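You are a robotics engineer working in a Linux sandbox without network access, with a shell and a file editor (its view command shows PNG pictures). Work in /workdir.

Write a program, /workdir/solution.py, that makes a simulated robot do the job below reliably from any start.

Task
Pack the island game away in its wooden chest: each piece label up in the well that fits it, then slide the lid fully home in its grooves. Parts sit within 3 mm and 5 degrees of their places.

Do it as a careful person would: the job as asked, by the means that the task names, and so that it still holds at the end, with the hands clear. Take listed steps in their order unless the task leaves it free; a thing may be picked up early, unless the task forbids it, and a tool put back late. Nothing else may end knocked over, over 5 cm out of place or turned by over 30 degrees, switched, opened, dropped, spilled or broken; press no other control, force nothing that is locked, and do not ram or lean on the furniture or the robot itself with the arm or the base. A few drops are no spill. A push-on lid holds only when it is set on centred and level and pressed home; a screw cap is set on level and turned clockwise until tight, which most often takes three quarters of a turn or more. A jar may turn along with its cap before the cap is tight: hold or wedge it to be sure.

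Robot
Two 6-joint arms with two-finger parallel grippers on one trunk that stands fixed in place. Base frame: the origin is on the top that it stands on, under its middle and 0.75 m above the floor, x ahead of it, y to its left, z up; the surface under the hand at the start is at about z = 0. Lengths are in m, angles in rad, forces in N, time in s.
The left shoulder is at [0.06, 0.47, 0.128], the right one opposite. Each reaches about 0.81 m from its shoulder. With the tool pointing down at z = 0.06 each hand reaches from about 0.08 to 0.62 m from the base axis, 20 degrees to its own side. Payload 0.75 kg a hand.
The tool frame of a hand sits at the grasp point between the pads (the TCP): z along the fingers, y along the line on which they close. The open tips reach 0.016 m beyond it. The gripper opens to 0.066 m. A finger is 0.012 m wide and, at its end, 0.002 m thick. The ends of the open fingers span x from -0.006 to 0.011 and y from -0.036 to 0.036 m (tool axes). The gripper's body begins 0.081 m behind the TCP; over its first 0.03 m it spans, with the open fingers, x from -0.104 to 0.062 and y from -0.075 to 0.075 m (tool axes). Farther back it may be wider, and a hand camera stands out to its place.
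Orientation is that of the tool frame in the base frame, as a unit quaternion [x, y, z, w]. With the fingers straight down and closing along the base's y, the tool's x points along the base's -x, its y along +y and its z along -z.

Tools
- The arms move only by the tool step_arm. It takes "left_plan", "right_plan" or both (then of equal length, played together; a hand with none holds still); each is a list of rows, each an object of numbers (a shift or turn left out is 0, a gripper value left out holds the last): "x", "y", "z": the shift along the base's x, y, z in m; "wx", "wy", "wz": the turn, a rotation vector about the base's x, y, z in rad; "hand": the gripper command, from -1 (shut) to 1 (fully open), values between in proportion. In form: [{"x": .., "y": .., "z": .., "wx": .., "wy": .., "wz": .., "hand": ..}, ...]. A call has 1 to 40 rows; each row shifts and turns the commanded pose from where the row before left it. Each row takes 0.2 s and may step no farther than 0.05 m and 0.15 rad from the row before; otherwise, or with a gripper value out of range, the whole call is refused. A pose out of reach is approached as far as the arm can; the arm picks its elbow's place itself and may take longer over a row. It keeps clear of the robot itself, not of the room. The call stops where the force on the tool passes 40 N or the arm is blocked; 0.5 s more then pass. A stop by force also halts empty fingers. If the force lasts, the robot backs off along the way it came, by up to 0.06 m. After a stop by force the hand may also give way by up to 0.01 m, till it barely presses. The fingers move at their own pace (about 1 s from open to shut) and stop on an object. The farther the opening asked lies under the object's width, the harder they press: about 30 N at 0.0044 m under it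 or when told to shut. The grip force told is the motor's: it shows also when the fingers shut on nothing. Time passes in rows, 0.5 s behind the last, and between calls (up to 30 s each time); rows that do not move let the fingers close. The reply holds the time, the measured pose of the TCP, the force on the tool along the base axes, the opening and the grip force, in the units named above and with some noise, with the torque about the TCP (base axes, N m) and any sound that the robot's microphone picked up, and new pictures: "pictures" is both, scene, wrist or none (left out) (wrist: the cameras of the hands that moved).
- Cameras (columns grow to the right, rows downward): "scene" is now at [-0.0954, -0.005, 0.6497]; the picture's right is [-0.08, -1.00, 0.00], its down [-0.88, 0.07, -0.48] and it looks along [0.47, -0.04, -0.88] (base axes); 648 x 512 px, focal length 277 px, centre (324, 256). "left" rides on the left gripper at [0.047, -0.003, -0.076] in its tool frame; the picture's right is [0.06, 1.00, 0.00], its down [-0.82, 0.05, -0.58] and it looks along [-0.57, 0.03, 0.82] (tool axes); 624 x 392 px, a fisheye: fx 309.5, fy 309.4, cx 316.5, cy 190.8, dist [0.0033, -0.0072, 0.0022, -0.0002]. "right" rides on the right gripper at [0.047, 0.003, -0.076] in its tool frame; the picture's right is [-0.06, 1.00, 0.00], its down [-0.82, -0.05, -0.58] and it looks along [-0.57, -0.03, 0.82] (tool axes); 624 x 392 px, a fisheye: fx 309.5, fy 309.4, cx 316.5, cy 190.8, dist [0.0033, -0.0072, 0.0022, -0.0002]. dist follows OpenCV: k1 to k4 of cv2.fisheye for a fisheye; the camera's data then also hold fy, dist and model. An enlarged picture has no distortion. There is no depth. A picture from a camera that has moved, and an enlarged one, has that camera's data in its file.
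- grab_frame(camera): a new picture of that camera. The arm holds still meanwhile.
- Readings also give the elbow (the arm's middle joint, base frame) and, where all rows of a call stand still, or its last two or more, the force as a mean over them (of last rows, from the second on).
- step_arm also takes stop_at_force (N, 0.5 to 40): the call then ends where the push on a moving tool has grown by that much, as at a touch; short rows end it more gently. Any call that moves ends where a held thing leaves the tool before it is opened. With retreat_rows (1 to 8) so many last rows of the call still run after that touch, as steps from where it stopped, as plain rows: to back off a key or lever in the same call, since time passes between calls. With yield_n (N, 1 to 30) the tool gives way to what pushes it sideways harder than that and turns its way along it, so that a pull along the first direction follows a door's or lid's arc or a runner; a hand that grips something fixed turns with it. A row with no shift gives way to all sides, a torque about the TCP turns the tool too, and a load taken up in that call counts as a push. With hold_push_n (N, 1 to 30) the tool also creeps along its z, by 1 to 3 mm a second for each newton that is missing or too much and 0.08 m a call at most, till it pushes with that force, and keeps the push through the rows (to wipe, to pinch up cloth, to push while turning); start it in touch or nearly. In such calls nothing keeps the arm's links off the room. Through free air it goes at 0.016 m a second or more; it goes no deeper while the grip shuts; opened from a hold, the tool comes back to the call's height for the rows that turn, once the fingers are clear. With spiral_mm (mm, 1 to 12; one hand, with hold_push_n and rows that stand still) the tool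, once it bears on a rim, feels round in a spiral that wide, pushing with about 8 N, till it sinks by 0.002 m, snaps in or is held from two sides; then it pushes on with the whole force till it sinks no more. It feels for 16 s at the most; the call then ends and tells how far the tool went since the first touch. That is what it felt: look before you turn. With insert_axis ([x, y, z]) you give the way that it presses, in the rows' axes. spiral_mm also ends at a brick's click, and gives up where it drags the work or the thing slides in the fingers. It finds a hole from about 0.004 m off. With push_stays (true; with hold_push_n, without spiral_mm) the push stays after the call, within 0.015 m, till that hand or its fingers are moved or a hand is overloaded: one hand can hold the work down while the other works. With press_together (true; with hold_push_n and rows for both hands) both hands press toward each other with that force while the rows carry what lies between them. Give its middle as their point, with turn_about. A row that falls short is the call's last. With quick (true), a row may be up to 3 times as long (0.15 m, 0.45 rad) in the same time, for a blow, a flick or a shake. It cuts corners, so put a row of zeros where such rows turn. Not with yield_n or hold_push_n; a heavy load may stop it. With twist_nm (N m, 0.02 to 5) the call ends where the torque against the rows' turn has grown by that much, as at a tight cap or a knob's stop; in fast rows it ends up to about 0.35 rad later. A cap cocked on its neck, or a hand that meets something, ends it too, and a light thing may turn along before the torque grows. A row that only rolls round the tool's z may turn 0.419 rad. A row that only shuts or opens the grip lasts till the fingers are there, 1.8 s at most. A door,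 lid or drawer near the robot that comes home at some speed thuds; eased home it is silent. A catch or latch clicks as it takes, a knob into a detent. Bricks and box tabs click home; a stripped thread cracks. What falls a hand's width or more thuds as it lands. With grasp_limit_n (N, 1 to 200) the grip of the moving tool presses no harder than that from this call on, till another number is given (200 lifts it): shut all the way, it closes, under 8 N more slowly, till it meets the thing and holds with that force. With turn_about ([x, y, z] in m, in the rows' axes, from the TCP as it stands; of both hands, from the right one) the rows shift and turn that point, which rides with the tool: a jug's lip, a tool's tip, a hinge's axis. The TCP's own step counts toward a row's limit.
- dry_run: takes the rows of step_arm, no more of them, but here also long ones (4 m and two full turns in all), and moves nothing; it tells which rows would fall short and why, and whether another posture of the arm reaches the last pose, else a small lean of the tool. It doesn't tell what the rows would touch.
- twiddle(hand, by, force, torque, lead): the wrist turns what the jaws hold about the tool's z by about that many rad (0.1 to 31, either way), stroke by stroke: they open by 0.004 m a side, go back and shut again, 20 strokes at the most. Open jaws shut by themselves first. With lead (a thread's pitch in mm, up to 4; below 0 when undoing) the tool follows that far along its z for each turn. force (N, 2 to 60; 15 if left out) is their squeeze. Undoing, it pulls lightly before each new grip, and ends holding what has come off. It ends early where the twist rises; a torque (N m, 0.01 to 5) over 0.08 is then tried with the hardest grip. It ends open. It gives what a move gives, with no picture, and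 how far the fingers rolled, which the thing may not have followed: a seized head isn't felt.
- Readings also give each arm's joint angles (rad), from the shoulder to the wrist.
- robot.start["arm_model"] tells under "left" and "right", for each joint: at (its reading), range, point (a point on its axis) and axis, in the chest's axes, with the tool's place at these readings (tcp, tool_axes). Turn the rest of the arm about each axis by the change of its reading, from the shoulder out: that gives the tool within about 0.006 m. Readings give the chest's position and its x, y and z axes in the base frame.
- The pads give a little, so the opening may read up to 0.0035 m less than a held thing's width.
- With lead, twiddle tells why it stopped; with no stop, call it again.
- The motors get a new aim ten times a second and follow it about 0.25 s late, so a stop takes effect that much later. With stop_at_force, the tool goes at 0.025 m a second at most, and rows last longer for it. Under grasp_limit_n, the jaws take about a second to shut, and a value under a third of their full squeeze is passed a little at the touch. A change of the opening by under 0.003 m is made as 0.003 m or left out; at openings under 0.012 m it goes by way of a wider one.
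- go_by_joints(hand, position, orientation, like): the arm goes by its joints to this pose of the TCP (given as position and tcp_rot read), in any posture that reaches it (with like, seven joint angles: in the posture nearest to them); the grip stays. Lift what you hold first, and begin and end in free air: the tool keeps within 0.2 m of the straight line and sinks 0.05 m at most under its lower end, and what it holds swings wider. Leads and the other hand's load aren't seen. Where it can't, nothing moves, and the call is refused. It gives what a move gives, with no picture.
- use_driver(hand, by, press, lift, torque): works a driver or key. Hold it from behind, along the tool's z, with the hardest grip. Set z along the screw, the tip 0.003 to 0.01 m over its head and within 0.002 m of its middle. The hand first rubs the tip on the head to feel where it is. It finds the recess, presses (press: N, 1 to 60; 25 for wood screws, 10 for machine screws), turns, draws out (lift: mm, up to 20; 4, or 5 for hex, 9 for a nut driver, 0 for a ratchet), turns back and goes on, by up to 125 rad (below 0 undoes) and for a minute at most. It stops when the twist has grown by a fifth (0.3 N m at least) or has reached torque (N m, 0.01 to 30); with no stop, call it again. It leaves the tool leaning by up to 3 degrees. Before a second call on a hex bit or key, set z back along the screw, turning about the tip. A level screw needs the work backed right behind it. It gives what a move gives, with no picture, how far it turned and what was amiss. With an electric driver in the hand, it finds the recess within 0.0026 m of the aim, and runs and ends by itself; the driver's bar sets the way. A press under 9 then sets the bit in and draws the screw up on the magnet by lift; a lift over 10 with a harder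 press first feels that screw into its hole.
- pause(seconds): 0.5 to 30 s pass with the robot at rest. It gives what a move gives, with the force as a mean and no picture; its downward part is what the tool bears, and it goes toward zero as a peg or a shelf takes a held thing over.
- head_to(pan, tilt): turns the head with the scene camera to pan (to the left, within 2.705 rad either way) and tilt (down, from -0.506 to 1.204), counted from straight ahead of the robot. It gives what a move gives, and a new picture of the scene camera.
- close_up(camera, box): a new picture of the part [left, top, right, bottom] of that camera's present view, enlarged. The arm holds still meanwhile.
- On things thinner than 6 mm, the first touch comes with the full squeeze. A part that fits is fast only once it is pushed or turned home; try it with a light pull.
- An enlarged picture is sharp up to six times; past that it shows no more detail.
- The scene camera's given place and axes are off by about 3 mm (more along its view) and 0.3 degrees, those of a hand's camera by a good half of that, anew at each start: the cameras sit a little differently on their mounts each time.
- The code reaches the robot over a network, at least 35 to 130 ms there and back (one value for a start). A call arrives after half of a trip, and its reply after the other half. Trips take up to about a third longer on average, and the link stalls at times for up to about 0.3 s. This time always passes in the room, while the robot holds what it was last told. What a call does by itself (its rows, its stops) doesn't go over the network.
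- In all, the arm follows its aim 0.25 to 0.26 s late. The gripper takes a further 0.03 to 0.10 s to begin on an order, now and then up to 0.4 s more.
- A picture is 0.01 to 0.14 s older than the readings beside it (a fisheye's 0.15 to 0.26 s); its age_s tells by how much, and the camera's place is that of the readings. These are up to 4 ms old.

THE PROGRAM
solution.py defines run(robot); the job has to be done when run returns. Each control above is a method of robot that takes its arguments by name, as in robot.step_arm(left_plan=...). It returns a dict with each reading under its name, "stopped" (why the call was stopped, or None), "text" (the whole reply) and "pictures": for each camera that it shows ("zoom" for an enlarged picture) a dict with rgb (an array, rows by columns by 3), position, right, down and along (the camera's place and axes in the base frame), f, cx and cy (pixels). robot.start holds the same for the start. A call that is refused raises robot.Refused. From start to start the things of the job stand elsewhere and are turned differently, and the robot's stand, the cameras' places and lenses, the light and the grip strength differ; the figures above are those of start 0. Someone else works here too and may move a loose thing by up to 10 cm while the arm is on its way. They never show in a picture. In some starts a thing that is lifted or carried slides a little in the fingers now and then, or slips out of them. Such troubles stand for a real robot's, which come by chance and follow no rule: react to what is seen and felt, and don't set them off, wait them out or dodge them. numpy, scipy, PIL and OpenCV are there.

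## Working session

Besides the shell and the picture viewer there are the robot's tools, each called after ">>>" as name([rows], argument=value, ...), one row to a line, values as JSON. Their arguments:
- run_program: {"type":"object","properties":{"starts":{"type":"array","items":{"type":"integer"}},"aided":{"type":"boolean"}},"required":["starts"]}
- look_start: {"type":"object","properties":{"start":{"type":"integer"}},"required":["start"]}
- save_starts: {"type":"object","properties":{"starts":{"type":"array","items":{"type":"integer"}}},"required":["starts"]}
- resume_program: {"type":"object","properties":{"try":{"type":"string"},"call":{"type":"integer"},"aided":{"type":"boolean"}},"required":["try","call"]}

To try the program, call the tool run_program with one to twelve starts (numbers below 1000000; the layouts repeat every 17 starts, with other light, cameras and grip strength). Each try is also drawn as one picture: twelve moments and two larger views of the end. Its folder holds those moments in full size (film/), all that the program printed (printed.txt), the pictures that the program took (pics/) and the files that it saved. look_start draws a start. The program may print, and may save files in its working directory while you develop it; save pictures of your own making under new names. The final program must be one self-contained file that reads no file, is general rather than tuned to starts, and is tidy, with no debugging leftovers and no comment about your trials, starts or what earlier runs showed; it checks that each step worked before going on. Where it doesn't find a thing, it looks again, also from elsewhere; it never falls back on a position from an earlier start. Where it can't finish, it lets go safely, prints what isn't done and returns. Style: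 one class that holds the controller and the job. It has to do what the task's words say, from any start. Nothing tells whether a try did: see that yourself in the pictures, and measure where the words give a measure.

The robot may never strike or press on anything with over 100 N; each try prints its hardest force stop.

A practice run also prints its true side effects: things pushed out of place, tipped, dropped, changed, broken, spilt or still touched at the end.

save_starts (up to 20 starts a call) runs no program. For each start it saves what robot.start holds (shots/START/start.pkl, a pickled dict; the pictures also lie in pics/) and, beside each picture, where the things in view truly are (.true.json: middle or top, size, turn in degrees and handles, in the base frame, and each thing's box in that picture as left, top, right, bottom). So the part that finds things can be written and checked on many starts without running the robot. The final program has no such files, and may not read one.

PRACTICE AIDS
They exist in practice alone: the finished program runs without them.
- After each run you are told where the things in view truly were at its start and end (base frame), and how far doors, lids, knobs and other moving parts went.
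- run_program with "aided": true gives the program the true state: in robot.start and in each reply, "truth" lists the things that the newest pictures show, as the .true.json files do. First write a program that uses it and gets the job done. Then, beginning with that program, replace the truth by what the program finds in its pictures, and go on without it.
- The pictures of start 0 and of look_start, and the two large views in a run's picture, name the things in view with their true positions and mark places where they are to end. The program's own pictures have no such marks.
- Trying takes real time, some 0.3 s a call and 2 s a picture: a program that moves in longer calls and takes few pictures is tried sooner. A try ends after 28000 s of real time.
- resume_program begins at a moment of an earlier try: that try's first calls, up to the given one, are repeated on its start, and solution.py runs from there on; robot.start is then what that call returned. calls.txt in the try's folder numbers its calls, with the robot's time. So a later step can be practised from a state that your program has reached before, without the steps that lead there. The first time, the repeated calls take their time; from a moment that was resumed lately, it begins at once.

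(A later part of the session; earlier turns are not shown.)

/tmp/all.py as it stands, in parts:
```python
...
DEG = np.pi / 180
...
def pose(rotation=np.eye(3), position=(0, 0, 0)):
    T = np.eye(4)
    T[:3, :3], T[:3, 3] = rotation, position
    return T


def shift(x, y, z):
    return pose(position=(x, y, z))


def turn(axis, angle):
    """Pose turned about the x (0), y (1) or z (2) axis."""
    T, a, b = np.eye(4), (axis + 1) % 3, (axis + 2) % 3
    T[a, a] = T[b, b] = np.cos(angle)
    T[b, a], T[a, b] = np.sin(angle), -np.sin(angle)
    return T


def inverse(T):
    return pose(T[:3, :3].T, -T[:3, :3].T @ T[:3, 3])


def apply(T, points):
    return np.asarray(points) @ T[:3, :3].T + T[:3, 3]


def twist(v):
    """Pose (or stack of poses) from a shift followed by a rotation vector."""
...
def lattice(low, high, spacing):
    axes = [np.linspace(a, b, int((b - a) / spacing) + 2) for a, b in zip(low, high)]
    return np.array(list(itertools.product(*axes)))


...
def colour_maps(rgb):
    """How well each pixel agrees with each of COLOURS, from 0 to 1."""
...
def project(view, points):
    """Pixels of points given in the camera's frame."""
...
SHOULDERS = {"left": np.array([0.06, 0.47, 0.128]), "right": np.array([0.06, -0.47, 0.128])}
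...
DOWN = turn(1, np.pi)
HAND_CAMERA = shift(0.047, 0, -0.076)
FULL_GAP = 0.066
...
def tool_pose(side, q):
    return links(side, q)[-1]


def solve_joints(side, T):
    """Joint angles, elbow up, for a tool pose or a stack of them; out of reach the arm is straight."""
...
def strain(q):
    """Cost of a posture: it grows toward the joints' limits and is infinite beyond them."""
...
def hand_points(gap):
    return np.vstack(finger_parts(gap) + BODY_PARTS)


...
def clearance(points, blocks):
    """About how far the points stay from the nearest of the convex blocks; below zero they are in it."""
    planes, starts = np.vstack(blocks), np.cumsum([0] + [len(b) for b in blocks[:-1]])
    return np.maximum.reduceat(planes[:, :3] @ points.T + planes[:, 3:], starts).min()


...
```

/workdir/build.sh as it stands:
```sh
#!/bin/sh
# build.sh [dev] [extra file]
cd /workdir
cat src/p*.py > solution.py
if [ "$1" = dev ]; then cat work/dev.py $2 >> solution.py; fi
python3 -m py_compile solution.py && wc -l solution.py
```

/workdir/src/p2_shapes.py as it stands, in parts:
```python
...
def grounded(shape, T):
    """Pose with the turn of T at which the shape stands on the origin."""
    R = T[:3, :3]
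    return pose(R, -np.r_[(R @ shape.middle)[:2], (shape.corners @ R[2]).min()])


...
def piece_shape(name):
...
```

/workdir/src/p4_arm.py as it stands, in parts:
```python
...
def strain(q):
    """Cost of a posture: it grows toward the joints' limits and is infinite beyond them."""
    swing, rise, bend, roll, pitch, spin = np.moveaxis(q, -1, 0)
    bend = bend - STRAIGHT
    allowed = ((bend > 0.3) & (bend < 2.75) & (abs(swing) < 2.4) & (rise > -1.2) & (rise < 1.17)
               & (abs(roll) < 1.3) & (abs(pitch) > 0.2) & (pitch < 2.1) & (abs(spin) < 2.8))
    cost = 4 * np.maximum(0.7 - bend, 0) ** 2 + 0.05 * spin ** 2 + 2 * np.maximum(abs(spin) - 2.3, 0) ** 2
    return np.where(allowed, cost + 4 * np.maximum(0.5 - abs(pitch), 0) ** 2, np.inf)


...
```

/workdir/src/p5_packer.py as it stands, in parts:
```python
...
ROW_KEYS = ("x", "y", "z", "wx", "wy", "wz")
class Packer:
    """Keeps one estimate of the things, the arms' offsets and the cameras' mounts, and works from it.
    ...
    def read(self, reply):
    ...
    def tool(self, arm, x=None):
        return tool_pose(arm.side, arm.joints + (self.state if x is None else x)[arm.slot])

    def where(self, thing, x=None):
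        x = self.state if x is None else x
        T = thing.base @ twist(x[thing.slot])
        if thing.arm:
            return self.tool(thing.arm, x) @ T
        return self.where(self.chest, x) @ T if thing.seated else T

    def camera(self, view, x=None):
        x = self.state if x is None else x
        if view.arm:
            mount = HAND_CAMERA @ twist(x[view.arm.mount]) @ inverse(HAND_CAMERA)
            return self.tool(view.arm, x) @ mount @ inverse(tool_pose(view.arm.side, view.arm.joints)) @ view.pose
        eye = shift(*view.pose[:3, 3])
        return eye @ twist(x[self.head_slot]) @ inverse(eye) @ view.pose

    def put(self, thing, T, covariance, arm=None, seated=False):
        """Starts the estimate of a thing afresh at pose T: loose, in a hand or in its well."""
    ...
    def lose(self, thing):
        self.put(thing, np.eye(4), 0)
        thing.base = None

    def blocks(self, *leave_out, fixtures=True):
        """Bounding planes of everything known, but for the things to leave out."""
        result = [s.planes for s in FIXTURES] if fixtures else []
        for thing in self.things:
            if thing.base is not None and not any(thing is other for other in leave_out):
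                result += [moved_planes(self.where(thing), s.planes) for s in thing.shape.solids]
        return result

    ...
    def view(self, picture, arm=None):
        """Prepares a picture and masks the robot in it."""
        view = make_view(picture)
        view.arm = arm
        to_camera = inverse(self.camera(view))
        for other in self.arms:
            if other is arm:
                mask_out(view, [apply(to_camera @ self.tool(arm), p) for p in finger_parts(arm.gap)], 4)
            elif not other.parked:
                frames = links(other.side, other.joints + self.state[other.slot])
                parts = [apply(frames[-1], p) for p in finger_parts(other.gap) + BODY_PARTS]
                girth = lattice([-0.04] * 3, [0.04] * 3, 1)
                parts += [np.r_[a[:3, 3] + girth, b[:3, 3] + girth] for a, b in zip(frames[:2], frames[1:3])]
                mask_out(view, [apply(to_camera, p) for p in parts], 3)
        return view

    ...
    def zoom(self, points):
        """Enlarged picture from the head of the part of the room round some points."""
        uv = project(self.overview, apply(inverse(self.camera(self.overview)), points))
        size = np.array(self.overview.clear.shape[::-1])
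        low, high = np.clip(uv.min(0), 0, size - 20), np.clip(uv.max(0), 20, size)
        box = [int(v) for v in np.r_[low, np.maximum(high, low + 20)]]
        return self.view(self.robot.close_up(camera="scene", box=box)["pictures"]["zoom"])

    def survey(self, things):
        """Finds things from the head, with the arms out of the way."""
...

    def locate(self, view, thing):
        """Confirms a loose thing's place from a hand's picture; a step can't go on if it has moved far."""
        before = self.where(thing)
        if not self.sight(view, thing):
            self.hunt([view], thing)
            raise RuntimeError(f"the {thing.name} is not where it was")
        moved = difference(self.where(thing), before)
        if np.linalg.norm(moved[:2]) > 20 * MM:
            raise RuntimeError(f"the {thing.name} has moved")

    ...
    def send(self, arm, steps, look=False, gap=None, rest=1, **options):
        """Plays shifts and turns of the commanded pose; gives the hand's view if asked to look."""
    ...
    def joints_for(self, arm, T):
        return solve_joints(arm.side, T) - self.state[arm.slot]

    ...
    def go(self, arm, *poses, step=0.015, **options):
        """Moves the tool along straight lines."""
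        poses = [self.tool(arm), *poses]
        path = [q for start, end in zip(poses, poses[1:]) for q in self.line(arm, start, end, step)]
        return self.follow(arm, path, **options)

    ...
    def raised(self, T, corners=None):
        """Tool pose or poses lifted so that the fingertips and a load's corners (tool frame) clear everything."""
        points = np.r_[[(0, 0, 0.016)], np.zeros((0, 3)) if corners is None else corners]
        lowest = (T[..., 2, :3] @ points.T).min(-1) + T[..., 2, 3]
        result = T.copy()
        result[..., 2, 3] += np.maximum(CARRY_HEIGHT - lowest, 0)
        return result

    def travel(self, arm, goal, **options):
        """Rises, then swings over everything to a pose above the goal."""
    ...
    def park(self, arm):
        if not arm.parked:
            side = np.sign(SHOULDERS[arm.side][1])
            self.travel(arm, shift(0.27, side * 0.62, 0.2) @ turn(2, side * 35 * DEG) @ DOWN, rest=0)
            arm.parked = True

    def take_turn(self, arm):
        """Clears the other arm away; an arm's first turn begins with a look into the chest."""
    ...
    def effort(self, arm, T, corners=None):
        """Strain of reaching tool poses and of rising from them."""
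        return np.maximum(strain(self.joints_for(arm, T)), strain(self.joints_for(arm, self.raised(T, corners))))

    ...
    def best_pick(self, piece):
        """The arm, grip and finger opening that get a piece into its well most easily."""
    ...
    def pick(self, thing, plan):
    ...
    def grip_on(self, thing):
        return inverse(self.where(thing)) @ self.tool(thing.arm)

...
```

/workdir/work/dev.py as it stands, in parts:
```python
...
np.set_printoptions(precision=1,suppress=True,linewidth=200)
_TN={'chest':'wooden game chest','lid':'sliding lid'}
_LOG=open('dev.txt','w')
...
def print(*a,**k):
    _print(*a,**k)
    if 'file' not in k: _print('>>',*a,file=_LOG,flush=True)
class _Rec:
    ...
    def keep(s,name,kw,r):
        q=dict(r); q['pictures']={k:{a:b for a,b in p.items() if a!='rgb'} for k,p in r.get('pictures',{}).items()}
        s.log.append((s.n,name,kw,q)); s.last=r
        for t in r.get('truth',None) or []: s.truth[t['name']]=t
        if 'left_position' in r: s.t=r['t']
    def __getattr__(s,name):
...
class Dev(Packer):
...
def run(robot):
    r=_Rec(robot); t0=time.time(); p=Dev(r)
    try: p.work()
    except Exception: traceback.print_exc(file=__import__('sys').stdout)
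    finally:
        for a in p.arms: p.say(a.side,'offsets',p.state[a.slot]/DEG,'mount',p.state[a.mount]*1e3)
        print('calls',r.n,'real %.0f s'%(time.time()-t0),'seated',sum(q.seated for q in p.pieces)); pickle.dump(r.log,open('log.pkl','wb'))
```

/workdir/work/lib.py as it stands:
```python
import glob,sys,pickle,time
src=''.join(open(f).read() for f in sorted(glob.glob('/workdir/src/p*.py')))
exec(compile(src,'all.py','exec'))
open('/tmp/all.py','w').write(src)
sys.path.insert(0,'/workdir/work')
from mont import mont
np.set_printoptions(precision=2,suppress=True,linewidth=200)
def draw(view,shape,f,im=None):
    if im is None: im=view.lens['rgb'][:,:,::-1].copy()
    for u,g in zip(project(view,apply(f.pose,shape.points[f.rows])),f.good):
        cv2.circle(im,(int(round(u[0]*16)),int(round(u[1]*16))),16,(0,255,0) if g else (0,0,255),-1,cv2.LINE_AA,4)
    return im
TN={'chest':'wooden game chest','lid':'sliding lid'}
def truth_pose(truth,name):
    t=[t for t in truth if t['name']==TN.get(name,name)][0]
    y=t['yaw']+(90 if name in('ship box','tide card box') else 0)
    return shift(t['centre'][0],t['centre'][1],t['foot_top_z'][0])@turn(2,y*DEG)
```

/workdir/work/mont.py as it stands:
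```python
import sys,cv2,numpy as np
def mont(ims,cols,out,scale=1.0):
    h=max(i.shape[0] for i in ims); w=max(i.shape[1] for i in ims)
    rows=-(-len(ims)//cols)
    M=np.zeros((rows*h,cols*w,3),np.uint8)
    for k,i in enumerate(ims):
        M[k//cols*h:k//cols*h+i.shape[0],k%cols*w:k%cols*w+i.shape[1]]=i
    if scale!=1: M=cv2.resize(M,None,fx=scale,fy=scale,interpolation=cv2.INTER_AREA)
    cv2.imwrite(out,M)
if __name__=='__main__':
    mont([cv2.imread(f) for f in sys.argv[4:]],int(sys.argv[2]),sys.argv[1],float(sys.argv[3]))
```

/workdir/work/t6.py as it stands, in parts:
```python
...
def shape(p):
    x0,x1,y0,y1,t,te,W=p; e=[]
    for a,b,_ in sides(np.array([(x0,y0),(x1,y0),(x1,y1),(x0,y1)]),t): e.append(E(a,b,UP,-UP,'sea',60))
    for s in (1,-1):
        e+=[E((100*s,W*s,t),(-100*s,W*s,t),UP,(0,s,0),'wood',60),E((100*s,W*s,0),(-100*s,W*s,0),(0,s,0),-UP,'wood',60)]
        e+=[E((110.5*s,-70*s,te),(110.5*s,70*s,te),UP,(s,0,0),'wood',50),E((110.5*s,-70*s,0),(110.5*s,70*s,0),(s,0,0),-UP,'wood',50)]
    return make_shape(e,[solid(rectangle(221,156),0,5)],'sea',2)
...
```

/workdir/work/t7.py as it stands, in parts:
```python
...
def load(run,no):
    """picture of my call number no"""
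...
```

View /tmp/m.png

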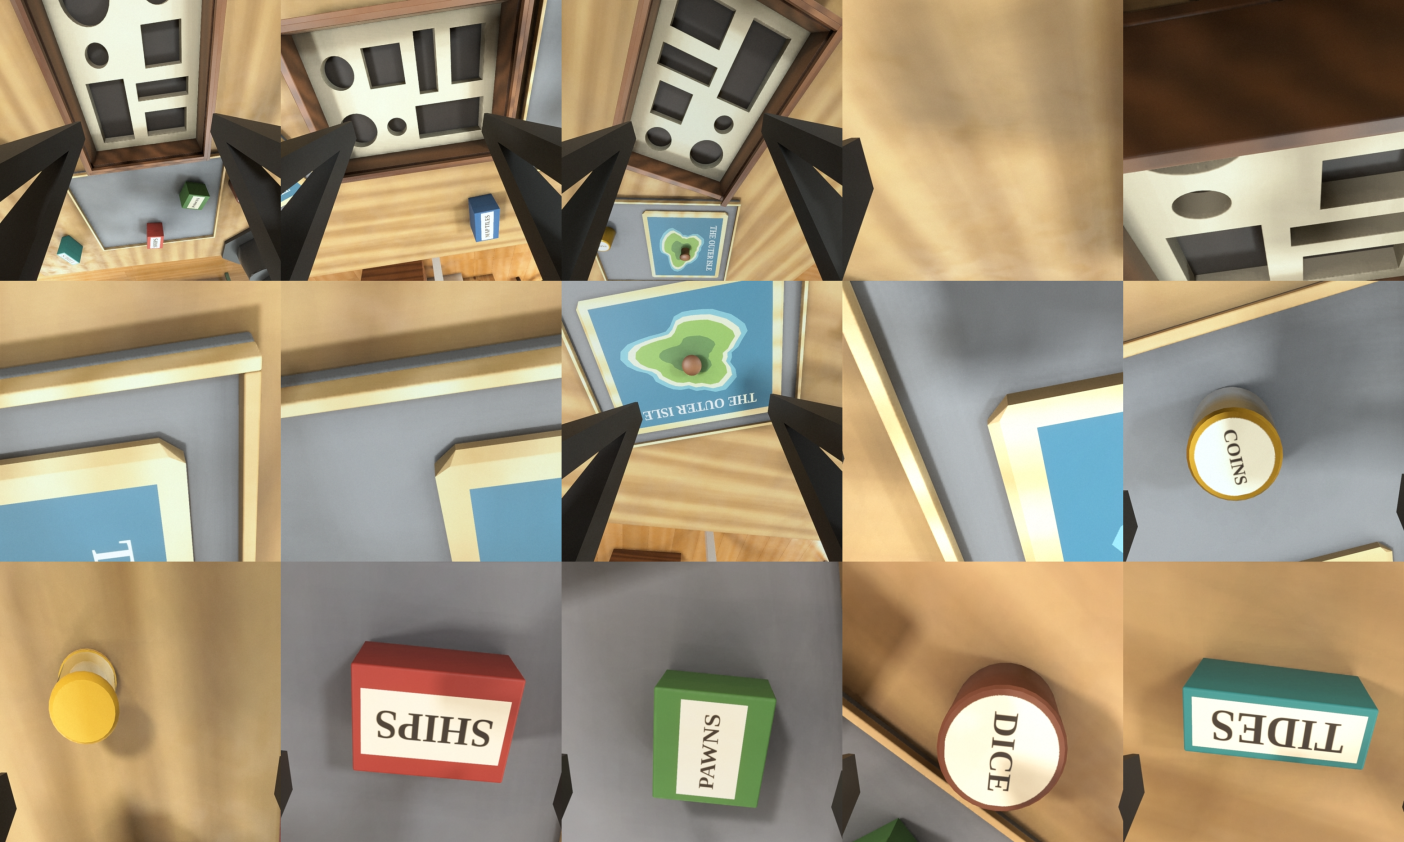

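```bash
cd /workdir && python3 - <<'E'
p='src/p5_packer.py'; s=open(p).read()
s=s.replace('''            mount = HAND_CAMERA @ twist(x[view.arm.mount]) @ inverse(HAND_CAMERA)
            return self.tool(view.arm, x) @ mount @ inverse(tool_pose(view.arm.side, view.arm.joints)) @ view.pose
''','''            side, mount = view.arm.side, HAND_CAMERA @ twist(x[view.arm.mount]) @ inverse(HAND_CAMERA)
            on_tool = inverse(tool_pose(side, view.joints)) @ view.pose
            return tool_pose(side, view.joints + x[view.arm.slot]) @ mount @ on_tool
''')
s=s.replace('''        view.arm = arm
''','''        view.arm, view.joints = arm, arm and arm.joints
''')
s=s.replace('''    def locate(self, view, thing):
''','''    def look_round(self, place):
        """Pictures of a place from the head and, from up to three sides, from the nearer hand."""
        arm = min(self.arms, key=lambda arm: np.linalg.norm(place - SHOULDERS[arm.side]))
        self.take_turn(arm)
        x, y, _ = place - SHOULDERS[arm.side]
        views = []
        for angle in np.arctan2(y, x) + np.array([-120, 0, 120]) * DEG:
            options = [shift(*place[:2], 0.03) @ turn(2, angle) @ turn(1, -lean * DEG) @ shift(-back, 0, 0.11) @ DOWN
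                       for lean in (0, 15, 30) for back in (0.04, 0.01, -0.02)]
            for T in [T for T in options if strain(self.joints_for(arm, self.raised(T))) < np.inf][:1]:
                views.append(self.travel(arm, T, gap=FULL_GAP, look=True))
        self.park(arm)
        return views + [self.zoom(lattice(place - (0.13, 0.13, 0.03), place + (0.13, 0.13, 0.03), 1))]

    def locate(self, view, thing):
''')
open(p,'w').write(s)
E
cat > work/drop1.py <<'E'
def run(robot):
    r=_Rec(robot); t0=time.time(); p=Dev(r); cases=[]
    seed=int(robot.start['left_position'][0]*1e4); rng=np.random.default_rng(seed)
    try:
        p.survey(p.things)
        inchest=bool(r.truth['wooden game chest']['centre'][0]<0.304)
        for piece in p.pieces:
            try:
                for k in range(3):
                    try:
                        if piece.base is None: p.survey([piece])
                        plan=p.best_pick(piece); p.take_turn(plan.arm); T0=p.where(piece); p.pick(piece,plan); break
                    except RuntimeError as e: print(e)
                arm=plan.arm; g=p.grip_on(piece)
                if inchest:
                    T=p.where(p.chest)@piece.shape.seat@shift(*rng.normal(size=2)*0.008,0.07)
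                    T=min((T@S for S in piece.shape.turns),key=lambda T:p.effort(arm,T@g))
                    p.travel(arm,T@g)
                else:
                    opts=[]
                    for k in range(300):
                        R=turn(2,rng.uniform(0,6.3))@turn(rng.integers(2),rng.choice([-1,1])*62*DEG)
                        T=shift(*(0.7*T0[:2,3]+0.3*np.array([0.33,np.sign(T0[1,3])*0.25])+rng.normal(size=2)*0.03),0.045)@grounded(piece.shape,R)
                        e=p.effort(arm,T@g)
                        if e<np.inf and clearance(apply(T@g,hand_points(0.066)),p.blocks(piece))>0.012 and clearance(apply(T,piece.shape.middle[None]),p.blocks(piece)[1:])>0.06: opts.append((e+rng.uniform(0,1),T))
                    if opts:
                        T=min(opts,key=lambda o:o[0])[1]; p.travel(arm,T@g); p.go(arm,T@g)
                    else: p.travel(arm,T0@g)
            except RuntimeError as e: print(e)
            place=apply(p.where(piece),piece.shape.middle); place[2]=0.03
            p.send(arm,[],gap=FULL_GAP,rest=10); p.lose(piece)
            p.go(arm,shift(0,0,0.06)@p.tool(arm))
            views=p.look_round(place)
            print(piece.name,r.truth[piece.name]['centre'],r.truth[piece.name]['tilt'],place*1e3,len(views))
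            for v in views: v.maps=None; v.rgb=None
            rb=p.robot; p.robot=None; ov=p.overview; p.overview=None
            cases.append(pickle.dumps((piece.name,place,views,dict(vars(p)),dict(r.truth))))
            p.robot=rb; p.overview=ov
            t=r.truth[piece.name]; e=apply(p.where(p.chest),p.chest.shape.middle)-r.truth['wooden game chest']['centre']
            p.put(piece,shift(*(np.array(t['centre'])+e))@shift(*-piece.shape.middle),np.eye(6)*1e-6)
    except Exception: traceback.print_exc(file=__import__('sys').stdout)
    finally:
        print('calls',r.n,'real %.0f s'%(time.time()-t0)); pickle.dump(r.log,open('log.pkl','wb')); pickle.dump(cases,open('cases.pkl','wb'))
E
./build.sh dev work/drop1.py
```

```text
1322 solution.py
```

>>> run_program(starts=[0,3,4,5], aided=true)

```text
start 0: the program ran to its end; ended at 380 s after 101 calls; force stops 0; side effects: game timer on the floor; picture: runs/015_start0/film.png
truly, at the start (base frame, m): wooden game chest middle [0.325, -0.043, 0.032], turned -91.0 degrees; map tile box middle [0.572, 0.059, 0.02], turned -177.0 degrees; dice cup middle [0.159, 0.19, 0.022], turned 34.0 degrees; sand timer middle [0.007, -0.151, 0.022], turned -1.0 degrees; ship box middle [0.343, 0.315, 0.023], turned 171.0 degrees; tide card box middle [0.552, 0.335, 0.022], turned -167.0 degrees; pawn box middle [0.254, 0.191, 0.022], turned -111.0 degrees; coin tin middle [0.252, -0.354, 0.021], turned 16.0 degrees; sliding lid middle [0.413, -0.346, 0.017], turned -70.0 degrees; parts tray middle [0.34, 0.245, 0.006], turned -90.0 degrees; parts tray middle [0.368, -0.363, 0.006], turned -70.0 degrees
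truly, at the end (base frame, m): wooden game chest middle [0.324, -0.044, 0.032], turned -91.0 degrees; map tile box middle [0.432, 0.109, 0.032], turned -144.0 degrees; dice cup middle [0.041, 0.139, 0.023], turned 102.0 degrees; sand timer middle [-0.261, 0.014, -0.724], turned 83.0 degrees; ship box middle [0.425, 0.23, 0.023], turned 173.0 degrees; tide card box middle [0.533, 0.238, 0.01], turned -13.0 degrees; pawn box middle [0.329, 0.155, 0.022], turned -129.0 degrees; coin tin middle [0.224, -0.338, 0.025], turned -38.0 degrees; sliding lid middle [0.413, -0.346, 0.017], turned -70.0 degrees; parts tray middle [0.34, 0.245, 0.006], turned -90.0 degrees
the ship box is not where it was
left hand out of reach, approached as far as the arm can
ship box [0.425, 0.23, 0.023] 89 [424.5 257.4  30. ] 4
left hand out of reach, approached as far as the arm can
pawn box [0.329, 0.155, 0.022] 0 [340.4 186.4  30. ] 4
coin tin [0.224, -0.338, 0.025] 74 [ 277.7 -356.6   30. ] 4
map tile box [0.432, 0.109, 0.032] 3 [488.2 134.8  30. ] 4
dice cup [0.041, 0.139, 0.023] 89 [204.8 205.   30. ] 4
left hand out of reach, approached as far as the arm can
tide card box [0.533, 0.238, 0.01] 89 [518.9 265.3  30. ] 4
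right hand out of reach, approached as far as the arm can
#98 heard thud, thud
Traceback (most recent call last):
  File "solution.py", line 1312, in run
    views=p.look_round(place)
  File "solution.py", line 768, in look_round
    views.append(self.travel(arm, T, gap=FULL_GAP, look=True))
                 ~~~~~~~~~~~^^^^^^^^^^^^^^^^^^^^^^^^^^^^^^^^^
  File "solution.py", line 853, in travel
    return self.follow(arm, path, **options)
           ~~~~~~~~~~~^^^^^^^^^^^^^^^^^^^^^^
  File "solution.py", line 812, in follow
    return self.send(arm, steps, **options)
           ~~~~~~~~~^^^^^^^^^^^^^^^^^^^^^^^
  File "solution.py", line 801, in send
    raise RuntimeError(reply["stopped"] or short[0])
RuntimeError: right hand out of reach, approached as far as the arm can
calls 101 real 374 s

start 3: the program ran to its end; ended at 264 s after 71 calls; force stops 0; side effects: none; picture: runs/015_start3/film.png
truly, at the start (base frame, m): wooden game chest middle [0.301, -0.041, 0.032], turned -89.0 degrees; map tile box middle [0.443, 0.353, 0.025], turned -93.0 degrees; dice cup middle [0.33, 0.363, 0.027], turned -128.0 degrees; sand timer middle [0.087, -0.304, 0.022], turned -31.0 degrees; ship box middle [0.271, 0.185, 0.023], turned -135.0 degrees; tide card box middle [0.233, 0.358, 0.027], turned -161.0 degrees; pawn box middle [0.181, 0.28, 0.017], turned 170.0 degrees; coin tin middle [0.277, -0.427, 0.021], turned -43.0 degrees; sliding lid middle [0.409, -0.34, 0.017], turned -86.0 degrees; parts tray middle [0.35, 0.264, 0.006], turned -89.0 degrees; parts tray middle [0.361, -0.343, 0.006], turned -86.0 degrees
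truly, at the end (base frame, m): wooden game chest middle [0.301, -0.041, 0.032], turned -89.0 degrees; map tile box middle [0.344, 0.01, 0.034], turned -90.0 degrees; dice cup middle [0.301, -0.06, 0.042], turned 136.0 degrees; sand timer middle [0.087, -0.304, 0.022], turned -31.0 degrees; ship box middle [0.265, 0.031, 0.031], turned -91.0 degrees; tide card box middle [0.233, 0.358, 0.027], turned -161.0 degrees; pawn box middle [0.254, -0.058, 0.037], turned -179.0 degrees; coin tin middle [0.252, -0.11, 0.036], turned 16.0 degrees; sliding lid middle [0.408, -0.34, 0.017], turned -86.0 degrees; orange walking shorts middle [0.397, -0.712, 0.028], its own corners (two of the hem, then the upper outer ends) [[0.434, -0.735, 0.001], [0.426, -0.641, 0.001], [0.44, -0.628, 0.044], [0.463, -0.754, 0.011]], the middle of its top edge [0.406, -0.629, 0.051], 22% lying open; folded shorts middle [0.122, -0.751, 0.024], turned -89.0 degrees; folded shorts middle [0.104, -0.766, 0.008], turned -91.0 degrees; parts tray middle [0.361, -0.343, 0.006], turned -86.0 degrees; parts tray middle [0.35, 0.265, 0.006], turned -89.0 degrees
ship box [0.265, 0.031, 0.031] 18 [267.8  34.7  30. ] 4
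pawn box [0.254, -0.058, 0.037] 0 [260.5 -58.5  30. ] 4
coin tin [0.252, -0.11, 0.036] 0 [ 258.5 -116.    30. ] 4
map tile box [0.343, 0.009, 0.033] 30 [347.3   6.   30. ] 4
Traceback (most recent call last):
  File "solution.py", line 1311, in run
    p.go(arm,shift(0,0,0.06)@p.tool(arm))
    ~~~~^^^^^^^^^^^^^^^^^^^^^^^^^^^^^^^^^
  File "solution.py", line 827, in go
    return self.follow(arm, path, **options)
           ~~~~~~~~~~~^^^^^^^^^^^^^^^^^^^^^^
  File "solution.py", line 812, in follow
    return self.send(arm, steps, **options)
           ~~~~~~~~~^^^^^^^^^^^^^^^^^^^^^^^
  File "solution.py", line 801, in send
    raise RuntimeError(reply["stopped"] or short[0])
RuntimeError: left hand out of reach, approached as far as the arm can
calls 71 real 259 s

start 4: the program ran to its end; ended at 372 s after 99 calls; force stops 0; side effects: none; picture: runs/015_start4/film.png
truly, at the start (base frame, m): wooden game chest middle [0.309, -0.036, 0.032], turned -94.0 degrees; map tile box middle [0.465, 0.014, 0.02], turned 107.0 degrees; dice cup middle [0.534, 0.331, 0.022], turned 2.0 degrees; sand timer middle [0.228, -0.317, 0.027], turned 91.0 degrees; ship box middle [0.354, 0.175, 0.023], turned -30.0 degrees; tide card box middle [0.224, 0.414, 0.022], turned -103.0 degrees; pawn box middle [0.42, 0.285, 0.022], turned -123.0 degrees; coin tin middle [0.266, -0.432, 0.021], turned 49.0 degrees; sliding lid middle [0.392, -0.347, 0.017], turned -92.0 degrees; parts tray middle [0.34, 0.245, 0.006], turned -90.0 degrees; parts tray middle [0.344, -0.345, 0.006], turned -92.0 degrees
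truly, at the end (base frame, m): wooden game chest middle [0.309, -0.036, 0.032], turned -94.0 degrees; map tile box middle [0.429, 0.105, 0.032], turned -133.0 degrees; dice cup middle [0.339, 0.229, 0.028], turned -106.0 degrees; sand timer middle [0.265, -0.308, 0.017], turned 111.0 degrees; ship box middle [0.356, 0.172, 0.023], turned -31.0 degrees; tide card box middle [0.225, 0.414, 0.022], turned -102.0 degrees; pawn box middle [0.432, 0.236, 0.022], turned 36.0 degrees; coin tin middle [0.27, -0.404, 0.021], turned -46.0 degrees; sliding lid middle [0.392, -0.347, 0.017], turned -92.0 degrees; orange walking shorts middle [0.397, -0.712, 0.028], its own corners (two of the hem, then the upper outer ends) [[0.434, -0.735, 0.001], [0.426, -0.641, 0.001], [0.44, -0.628, 0.044], [0.463, -0.754, 0.011]], the middle of its top edge [0.406, -0.629, 0.051], 22% lying open; folded shorts middle [0.122, -0.751, 0.024], turned -89.0 degrees; folded shorts middle [0.104, -0.766, 0.008], turned -91.0 degrees; parts tray middle [0.344, -0.345, 0.006], turned -92.0 degrees; parts tray middle [0.34, 0.245, 0.006], turned -90.0 degrees
#15 STOPPED stopped in row 8 (left hand): the held thing left the tool; the commanded pose is now the measured one
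stopped in row 8 (left hand): the held thing left the tool; the commanded pose is now the measured one
ship box [0.356, 0.173, 0.023] 0 [381.7 190.4  30. ] 4
left hand out of reach, approached as far as the arm can
pawn box [0.432, 0.236, 0.022] 180 [479.2 296.3  30. ] 4
coin tin [0.27, -0.404, 0.021] 0 [ 275.5 -410.9   30. ] 4
map tile box [0.429, 0.105, 0.032] 16 [446.9 134.8  30. ] 4
dice cup [0.339, 0.229, 0.028] 89 [424.3 341.8  30. ] 4
#79 STOPPED stopped in row 5 (left hand): the held thing left the tool; the commanded pose is now the measured one
stopped in row 5 (left hand): the held thing left the tool; the commanded pose is now the measured one
tide card box [0.225, 0.414, 0.022] 0 [221.3 415.8  30. ] 4
sand timer [0.265, -0.308, 0.017] 90 [ 218.8 -319.2   30. ] 4
calls 99 real 359 s

start 5: the program ran to its end; ended at 397 s after 102 calls; force stops 0; side effects: none; picture: runs/015_start5/film.png
truly, at the start (base frame, m): wooden game chest middle [0.285, -0.025, 0.032], turned -88.0 degrees; map tile box middle [0.434, 0.255, 0.025], turned -9.0 degrees; dice cup middle [0.541, -0.017, 0.022], turned -127.0 degrees; sand timer middle [0.044, -0.123, 0.022], turned -82.0 degrees; ship box middle [0.2, 0.285, 0.018], turned -23.0 degrees; tide card box middle [0.384, 0.201, 0.027], turned 110.0 degrees; pawn box middle [0.369, 0.342, 0.022], turned 9.0 degrees; coin tin middle [0.297, -0.417, 0.021], turned -23.0 degrees; sliding lid middle [0.418, -0.348, 0.017], turned -83.0 degrees; parts tray middle [0.372, 0.281, 0.006], turned -104.0 degrees; parts tray middle [0.37, -0.354, 0.006], turned -83.0 degrees
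truly, at the end (base frame, m): wooden game chest middle [0.285, -0.025, 0.032], turned -88.0 degrees; map tile box middle [0.433, 0.347, 0.025], turned -8.0 degrees; dice cup middle [0.325, -0.093, 0.028], turned -112.0 degrees; sand timer middle [0.332, -0.058, 0.042], turned -95.0 degrees; ship box middle [0.25, 0.049, 0.03], turned 92.0 degrees; tide card box middle [0.255, -0.007, 0.033], turned 92.0 degrees; pawn box middle [0.251, -0.051, 0.03], turned -88.0 degrees; coin tin middle [0.256, -0.101, 0.029], turned 23.0 degrees; sliding lid middle [0.418, -0.348, 0.017], turned -83.0 degrees; orange walking shorts middle [0.397, -0.712, 0.028], its own corners (two of the hem, then the upper outer ends) [[0.434, -0.735, 0.001], [0.426, -0.641, 0.001], [0.44, -0.628, 0.044], [0.463, -0.754, 0.011]], the middle of its top edge [0.406, -0.629, 0.051], 22% lying open; folded shorts middle [0.122, -0.751, 0.024], turned -89.0 degrees; folded shorts middle [0.104, -0.766, 0.008], turned -91.0 degrees; parts tray middle [0.37, -0.354, 0.006], turned -83.0 degrees; parts tray middle [0.372, 0.281, 0.006], turned -104.0 degrees
ship box [0.25, 0.049, 0.03] 47 [260.6  40.2  30. ] 4
pawn box [0.251, -0.05, 0.03] 29 [268.4 -52.4  30. ] 4
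coin tin [0.256, -0.101, 0.029] 37 [259.7 -98.9  30. ] 4
the map tile box is not where it was
#56 STOPPED stopped in row 7 (left hand): the held thing left the tool; the commanded pose is now the measured one
stopped in row 7 (left hand): the held thing left the tool; the commanded pose is now the measured one
map tile box [0.433, 0.347, 0.025] 0 [441.5 343.   30. ] 4
dice cup [0.325, -0.093, 0.028] 0 [ 325.4 -100.    30. ] 4
tide card box [0.255, -0.007, 0.033] 48 [266.    8.7  30. ] 4
sand timer [0.332, -0.058, 0.042] 0 [328.4 -53.4  30. ] 4
calls 102 real 371 s
```

```bash
cd /workdir && cat > work/oor.py <<'E'
exec(open('/workdir/work/lib.py').read())
for run in sys.argv[1:]:
    log=pickle.load(open('/workdir/runs/%s/log.pkl'%run,'rb')); prev=None
    for n,name,kw,r in log:
        if 'left_position' not in r: continue
        for k in r:
            if 'out of reach' in k:
                s=k.split()[0]
                T=pose(Rotation.from_quat(prev[s+'_tcp_rot']).as_matrix(),prev[s+'_position']); qs=[]
                for row in kw[s+'_plan']:
                    v=[row.get(a,0) for a in ROW_KEYS]; T=pose(twist(v)[:3,:3]@T[:3,:3],T[:3,3]+v[:3]); qs.append(solve_joints(s,T))
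                qs=np.array(qs)
                print(run,n,k,r[k],len(qs),'\n   end joints',np.array(r[s+'_joint angles']),'\n   min',qs.min(0),'max',qs.max(0),'end',qs[-1], 'step',abs(np.diff(qs,axis=0)).max(0))
        prev=r
print([ (j['range']) for j in log[0][3]['arm_model']['left']['joints']] if 'joints' in log[0][3]['arm_model']['left'] else log[0][3]['arm_model']['left'])
E
python3 work/oor.py 015_start0 015_start3 015_start4 015_start5
```

```text
015_start0 17 left hand out of reach, approached as far as the arm can row 17 (row 17: the arm can't take that pose from this posture; short by 0.004 m and 0.105 rad) 21 
   end joints [ 0.53 -0.14  0.    2.38  0.39  0.07 -1.97] 
   min [-0.72 -0.2   1.87 -0.64 -0.36  1.04] max [-0.48  0.1   2.54  0.64  1.26  2.22] end [-0.48 -0.13  2.54  0.55 -0.36  1.18] step [0.03 0.07 0.08 1.25 0.21 1.17]
015_start0 29 left hand out of reach, approached as far as the arm can row 13 (row 13: the arm can't take that pose from this posture; short by 0.016 m and 0.105 rad) 20 
   end joints [ 0.77 -0.19  0.    2.41  0.8   0.12 -0.71] 
   min [-1.06 -0.21  2.13 -0.51 -1.06 -0.9 ] max [-0.52  0.02  2.76  0.8   0.93  0.39] end [-0.52  0.02  2.76  0.47 -1.06 -0.14] step [0.07 0.07 0.09 1.31 0.3  1.21]
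015_start0 84 left hand out of reach, approached as far as the arm can row 31 (row 31: joint 6 at its end (1 is at the shoulder); short by 0.008 m and 0.052 rad) 37 
   end joints [ 0.51  0.07  0.    2.13 -1.57  0.19  3.03] 
   min [-0.54 -0.05  0.99 -1.4  -0.47 -2.63] max [-0.26  0.61  2.35  1.35  1.58  1.13] end [-0.54  0.01  2.35 -1.23 -0.47 -0.64] step [0.02 0.06 0.06 2.74 0.22 2.63]
015_start0 97 right hand out of reach, approached as far as the arm can row 19 (row 19: the arm can't take that pose from this posture; short by 0.015 m and 0.087 rad) 28 
   end joints [ 1.92 -0.28  0.    2.45  0.6   0.01  0.22] 
   min [ 1.71 -0.45  1.95 -0.05 -0.75 -0.52] max [2.04 0.03 2.77 1.49 1.26 0.61] end [ 2.04 -0.37  2.77  1.41 -0.75 -0.42] step [0.02 0.08 0.05 0.49 0.13 0.47]
015_start0 101 right hand out of reach, approached as far as the arm can row 13 (row 13: the arm would meet the robot's body; short by 0.003 m and 0.087 rad) 27 
   end joints [ 1.95  0.19  0.    1.62 -0.04  1.4   1.11] 
   min [ 1.9   0.05  1.51 -0.07  1.35 -0.07] max [ 2.01  0.27  1.77 -0.03  1.42  2.13] end [ 1.9   0.08  1.77 -0.03  1.35 -0.07] step [0.01 0.04 0.03 0.   0.04 0.13]
015_start3 71 left hand out of reach, approached as far as the arm can row 4 (row 4: the arm is stretched; short by 0.012 m and 0.0 rad) 6 
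   end joints [ 1.12  1.02  0.    0.2   0.06  1.93 -0.67] 
   min [-1.12  0.94  0.2  -0.06  1.91  0.66] max [-1.12  1.05  0.2  -0.06  1.98  0.66] end [-1.12  0.94  0.2  -0.06  1.98  0.66] step [0.   0.05 0.   0.   0.02 0.  ]
015_start4 27 left hand out of reach, approached as far as the arm can row 16 (row 16: the arm can't take that pose from this posture; short by 0.005 m and 0.07 rad) 22 
   end joints [ 0.37 -0.05  0.    2.25  0.48  0.05 -0.59] 
   min [-0.45 -0.1   1.82 -0.07 -0.76 -1.23] max [-0.31  0.15  2.57  1.34  1.02  0.07] end [-0.31 -0.03  2.57  0.58 -0.76 -0.4 ] step [0.02 0.07 0.1  1.31 0.23 1.3 ]
{'at': [0.86551, 0.07662, 0.0, 1.29277, 0.00035, 1.7832, 0.86376], 'range': [[-3.05433, 3.05433], [-1.81514, 1.22173], [0.0, 0.0], [0.03491, 3.10669], [-3.05433, 3.05433], [-1.8326, 2.19911], [-3.05433, 3.05433]], 'point': [[0.06, 0.47, -0.048], [0.06, 0.47, 0.0], [0.06, 0.47, 0.0], [0.1134, 0.4073, 0.2946], [0.2404, 0.2581, 0.3346], [0.304, 0.1835, 0.3546], [0.3032, 0.1844, 0.2499]], 'axis': [[0.0, 0.0, -1.0], [0.7614, 0.6483, 0.0], [0.0, 0.0, 0.0], [0.7614, 0.6483, 0.0], [-0.6352, 0.746, -0.2001], [0.7614, 0.6483, -0.0004], [0.0074, -0.0081, 0.9999]], 'slides': [False, False, False, False, False, False, False], 'tcp': [0.3025, 0.1851, 0.1549], 'tool_axes': [[-1.0, 0.001, 0.0066], [0.001, 1.0, 0.0081], [-0.0066, 0.0081, -0.9999]]}
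```

```bash
cd /workdir && sed -i 's/& (abs(roll) < 1.3) & (abs(pitch) > 0.2) & (pitch < 2.1)/\& (abs(roll) < 1.3) \& (pitch > 0.2) \& (pitch < 2.1)/; s/np.maximum(0.5 - abs(pitch), 0)/np.maximum(0.5 - pitch, 0)/' src/p4_arm.py && cat > work/cases.py <<'E'
exec(open('/workdir/work/lib.py').read())
def load_cases(runs=('015_start0','015_start3','015_start4','015_start5')):
    out=[]
    for run in runs:
        for c in pickle.load(open('/workdir/runs/%s/cases.pkl'%run,'rb')): out.append((run,c))
    return out
def open_case(c):
    name,place,views,state,truth=pickle.loads(c)
    p=Packer.__new__(Packer); vars(p).update(state); p.say=lambda *a:None
    for v in views: v.rgb=v.lens['rgb'].astype(np.float32); v.maps=colour_maps(v.rgb)
    for t in p.pieces: t.shape=piece_shape(t.name)
    piece=[t for t in p.pieces if t.name==name][0]
    e=apply(p.where(p.chest),p.chest.shape.middle)-truth['wooden game chest']['centre']
    return p,piece,place,views,truth[name],np.array(truth[name]['centre'])+e
def crop(p,v,point,im=None,half=0.05):
    c=apply(inverse(p.camera(v)),point); u=project(v,c); h=half*v.lens['f']/np.linalg.norm(c)
    im=v.lens['rgb'][:,:,::-1] if im is None else im; s=100/h
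    return cv2.warpAffine(np.ascontiguousarray(im),np.array([[s,0,100-s*u[0]],[0,s,100-s*u[1]]]),(200,200),flags=cv2.INTER_CUBIC)
if __name__=='__main__' and len(sys.argv)>1 and sys.argv[1]=='show':
    ims=[]
    for k,(run,c) in enumerate(load_cases()):
        p,piece,place,views,t,centre=open_case(c); print(k,run,piece.name,t['tilt'],t['centre'])
        if k in (0,2,3,4,5,6,9,11,14,16,17,18,19,22): ims+=[crop(p,v,centre) for v in views]
    mont(ims,8,'/tmp/m.png')
E
python3 work/cases.py show
```

```text
0 015_start0 ship box 89 [0.425, 0.23, 0.023]
1 015_start0 pawn box 0 [0.329, 0.155, 0.022]
2 015_start0 coin tin 74 [0.224, -0.338, 0.025]
3 015_start0 map tile box 3 [0.432, 0.109, 0.032]
4 015_start0 dice cup 89 [0.041, 0.139, 0.023]
5 015_start0 tide card box 89 [0.533, 0.238, 0.01]
6 015_start3 ship box 18 [0.265, 0.031, 0.031]
7 015_start3 pawn box 0 [0.254, -0.058, 0.037]
8 015_start3 coin tin 0 [0.252, -0.11, 0.036]
9 015_start3 map tile box 30 [0.343, 0.009, 0.033]
10 015_start4 ship box 0 [0.356, 0.173, 0.023]
11 015_start4 pawn box 180 [0.432, 0.236, 0.022]
12 015_start4 coin tin 0 [0.27, -0.404, 0.021]
13 015_start4 map tile box 16 [0.429, 0.105, 0.032]
14 015_start4 dice cup 89 [0.339, 0.229, 0.028]
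15 015_start4 tide card box 0 [0.225, 0.414, 0.022]
16 015_start4 sand timer 90 [0.265, -0.308, 0.017]
17 015_start5 ship box 47 [0.25, 0.049, 0.03]
18 015_start5 pawn box 29 [0.251, -0.05, 0.03]
19 015_start5 coin tin 37 [0.256, -0.101, 0.029]
20 015_start5 map tile box 0 [0.433, 0.347, 0.025]
21 015_start5 dice cup 0 [0.325, -0.093, 0.028]
22 015_start5 tide card box 48 [0.255, -0.007, 0.033]
23 015_start5 sand timer 0 [0.332, -0.058, 0.042]
```

View /tmp/m.png

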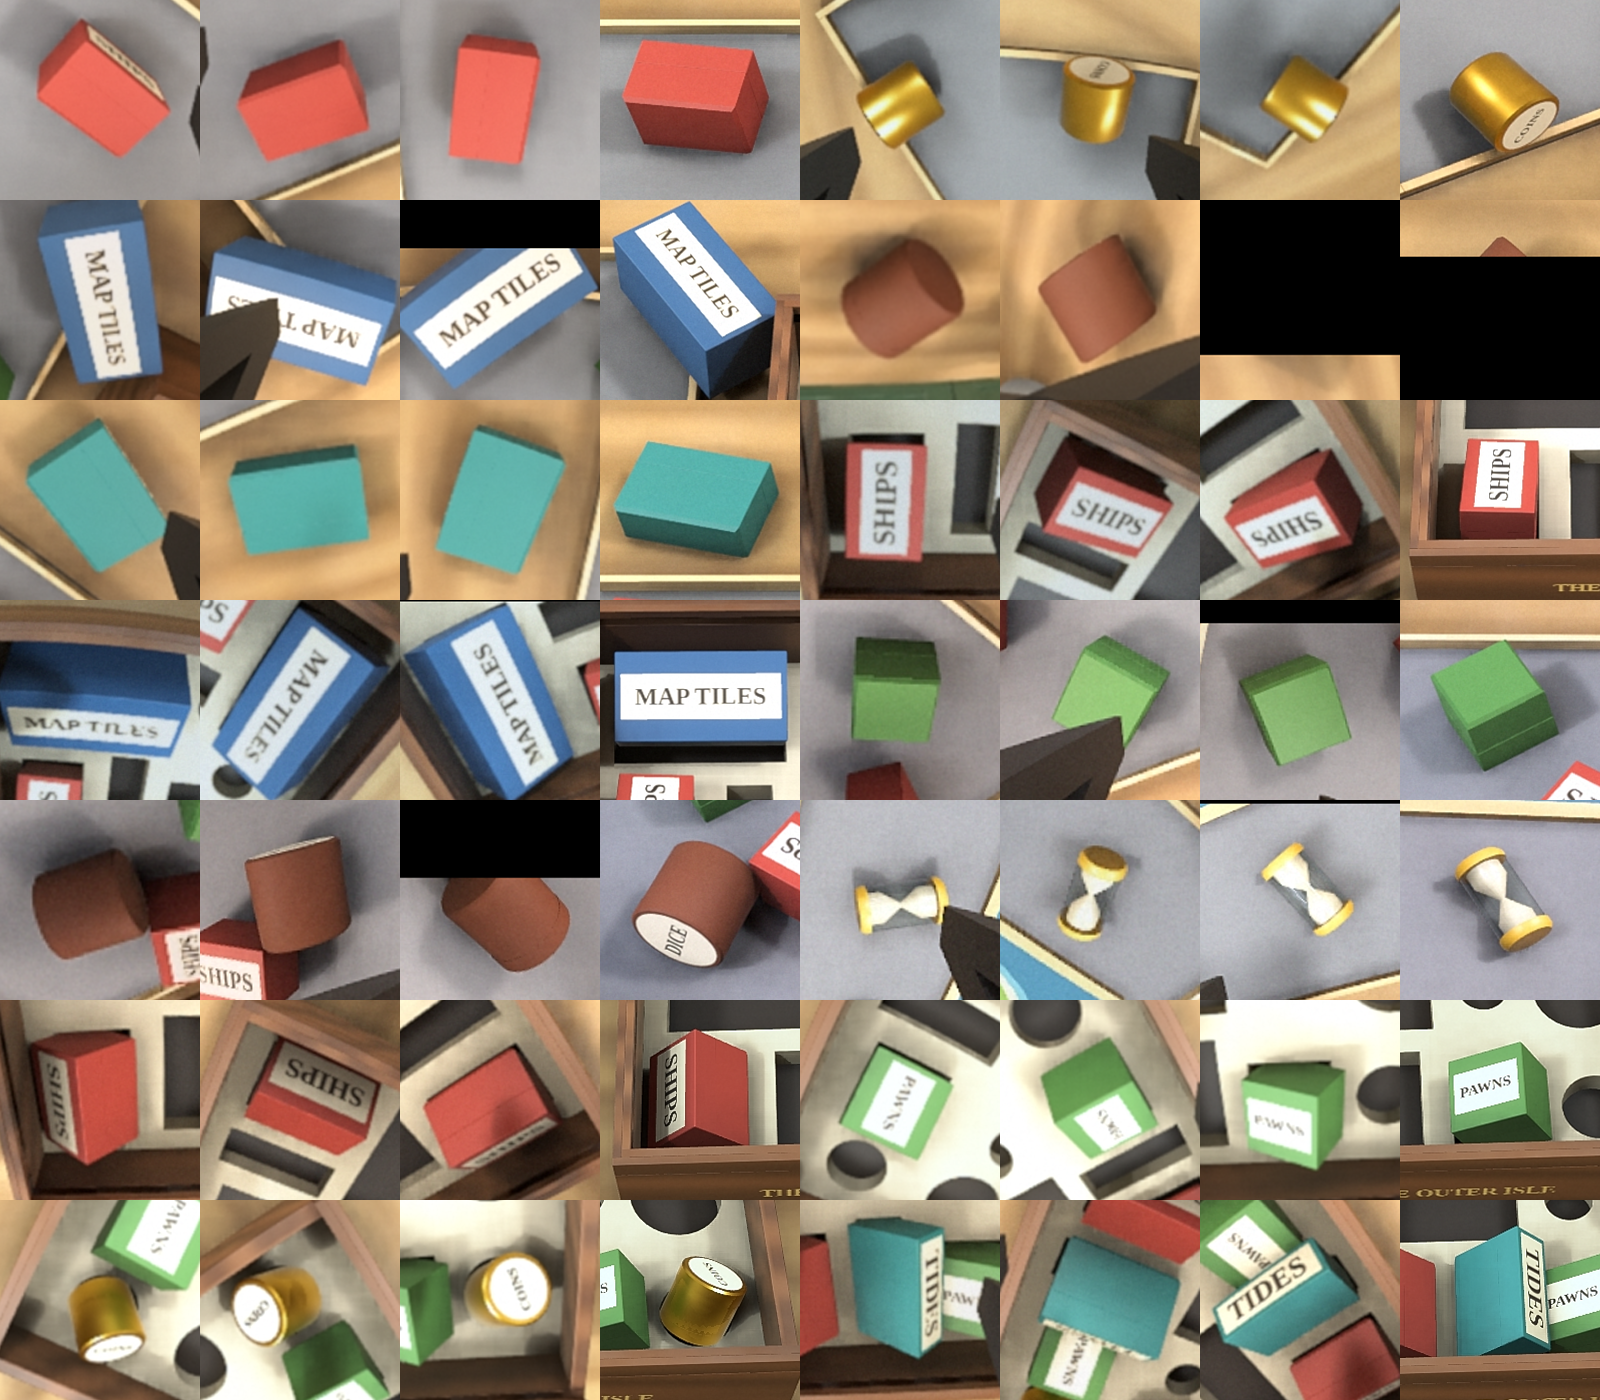

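```bash
cd /workdir && cat > /tmp/a.py <<'E'
exec(open('/workdir/work/cases.py').read())
C=load_cases(); ims=[]
for k in (16,23):
    p,piece,place,views,t,centre=open_case(C[k][1])
    for v in views:
        c=apply(inverse(p.camera(v)),centre); u=project(v,c); h=0.032*v.lens['f']/np.linalg.norm(c); s=190/h
        ims.append(cv2.warpAffine(np.ascontiguousarray(v.lens['rgb'][:,:,::-1]),np.array([[s,0,190-s*u[0]],[0,s,190-s*u[1]]]),(380,380),flags=cv2.INTER_CUBIC))
mont(ims,4,'/tmp/m.png')
E
python3 /tmp/a.py
```

```text
(no output)
```

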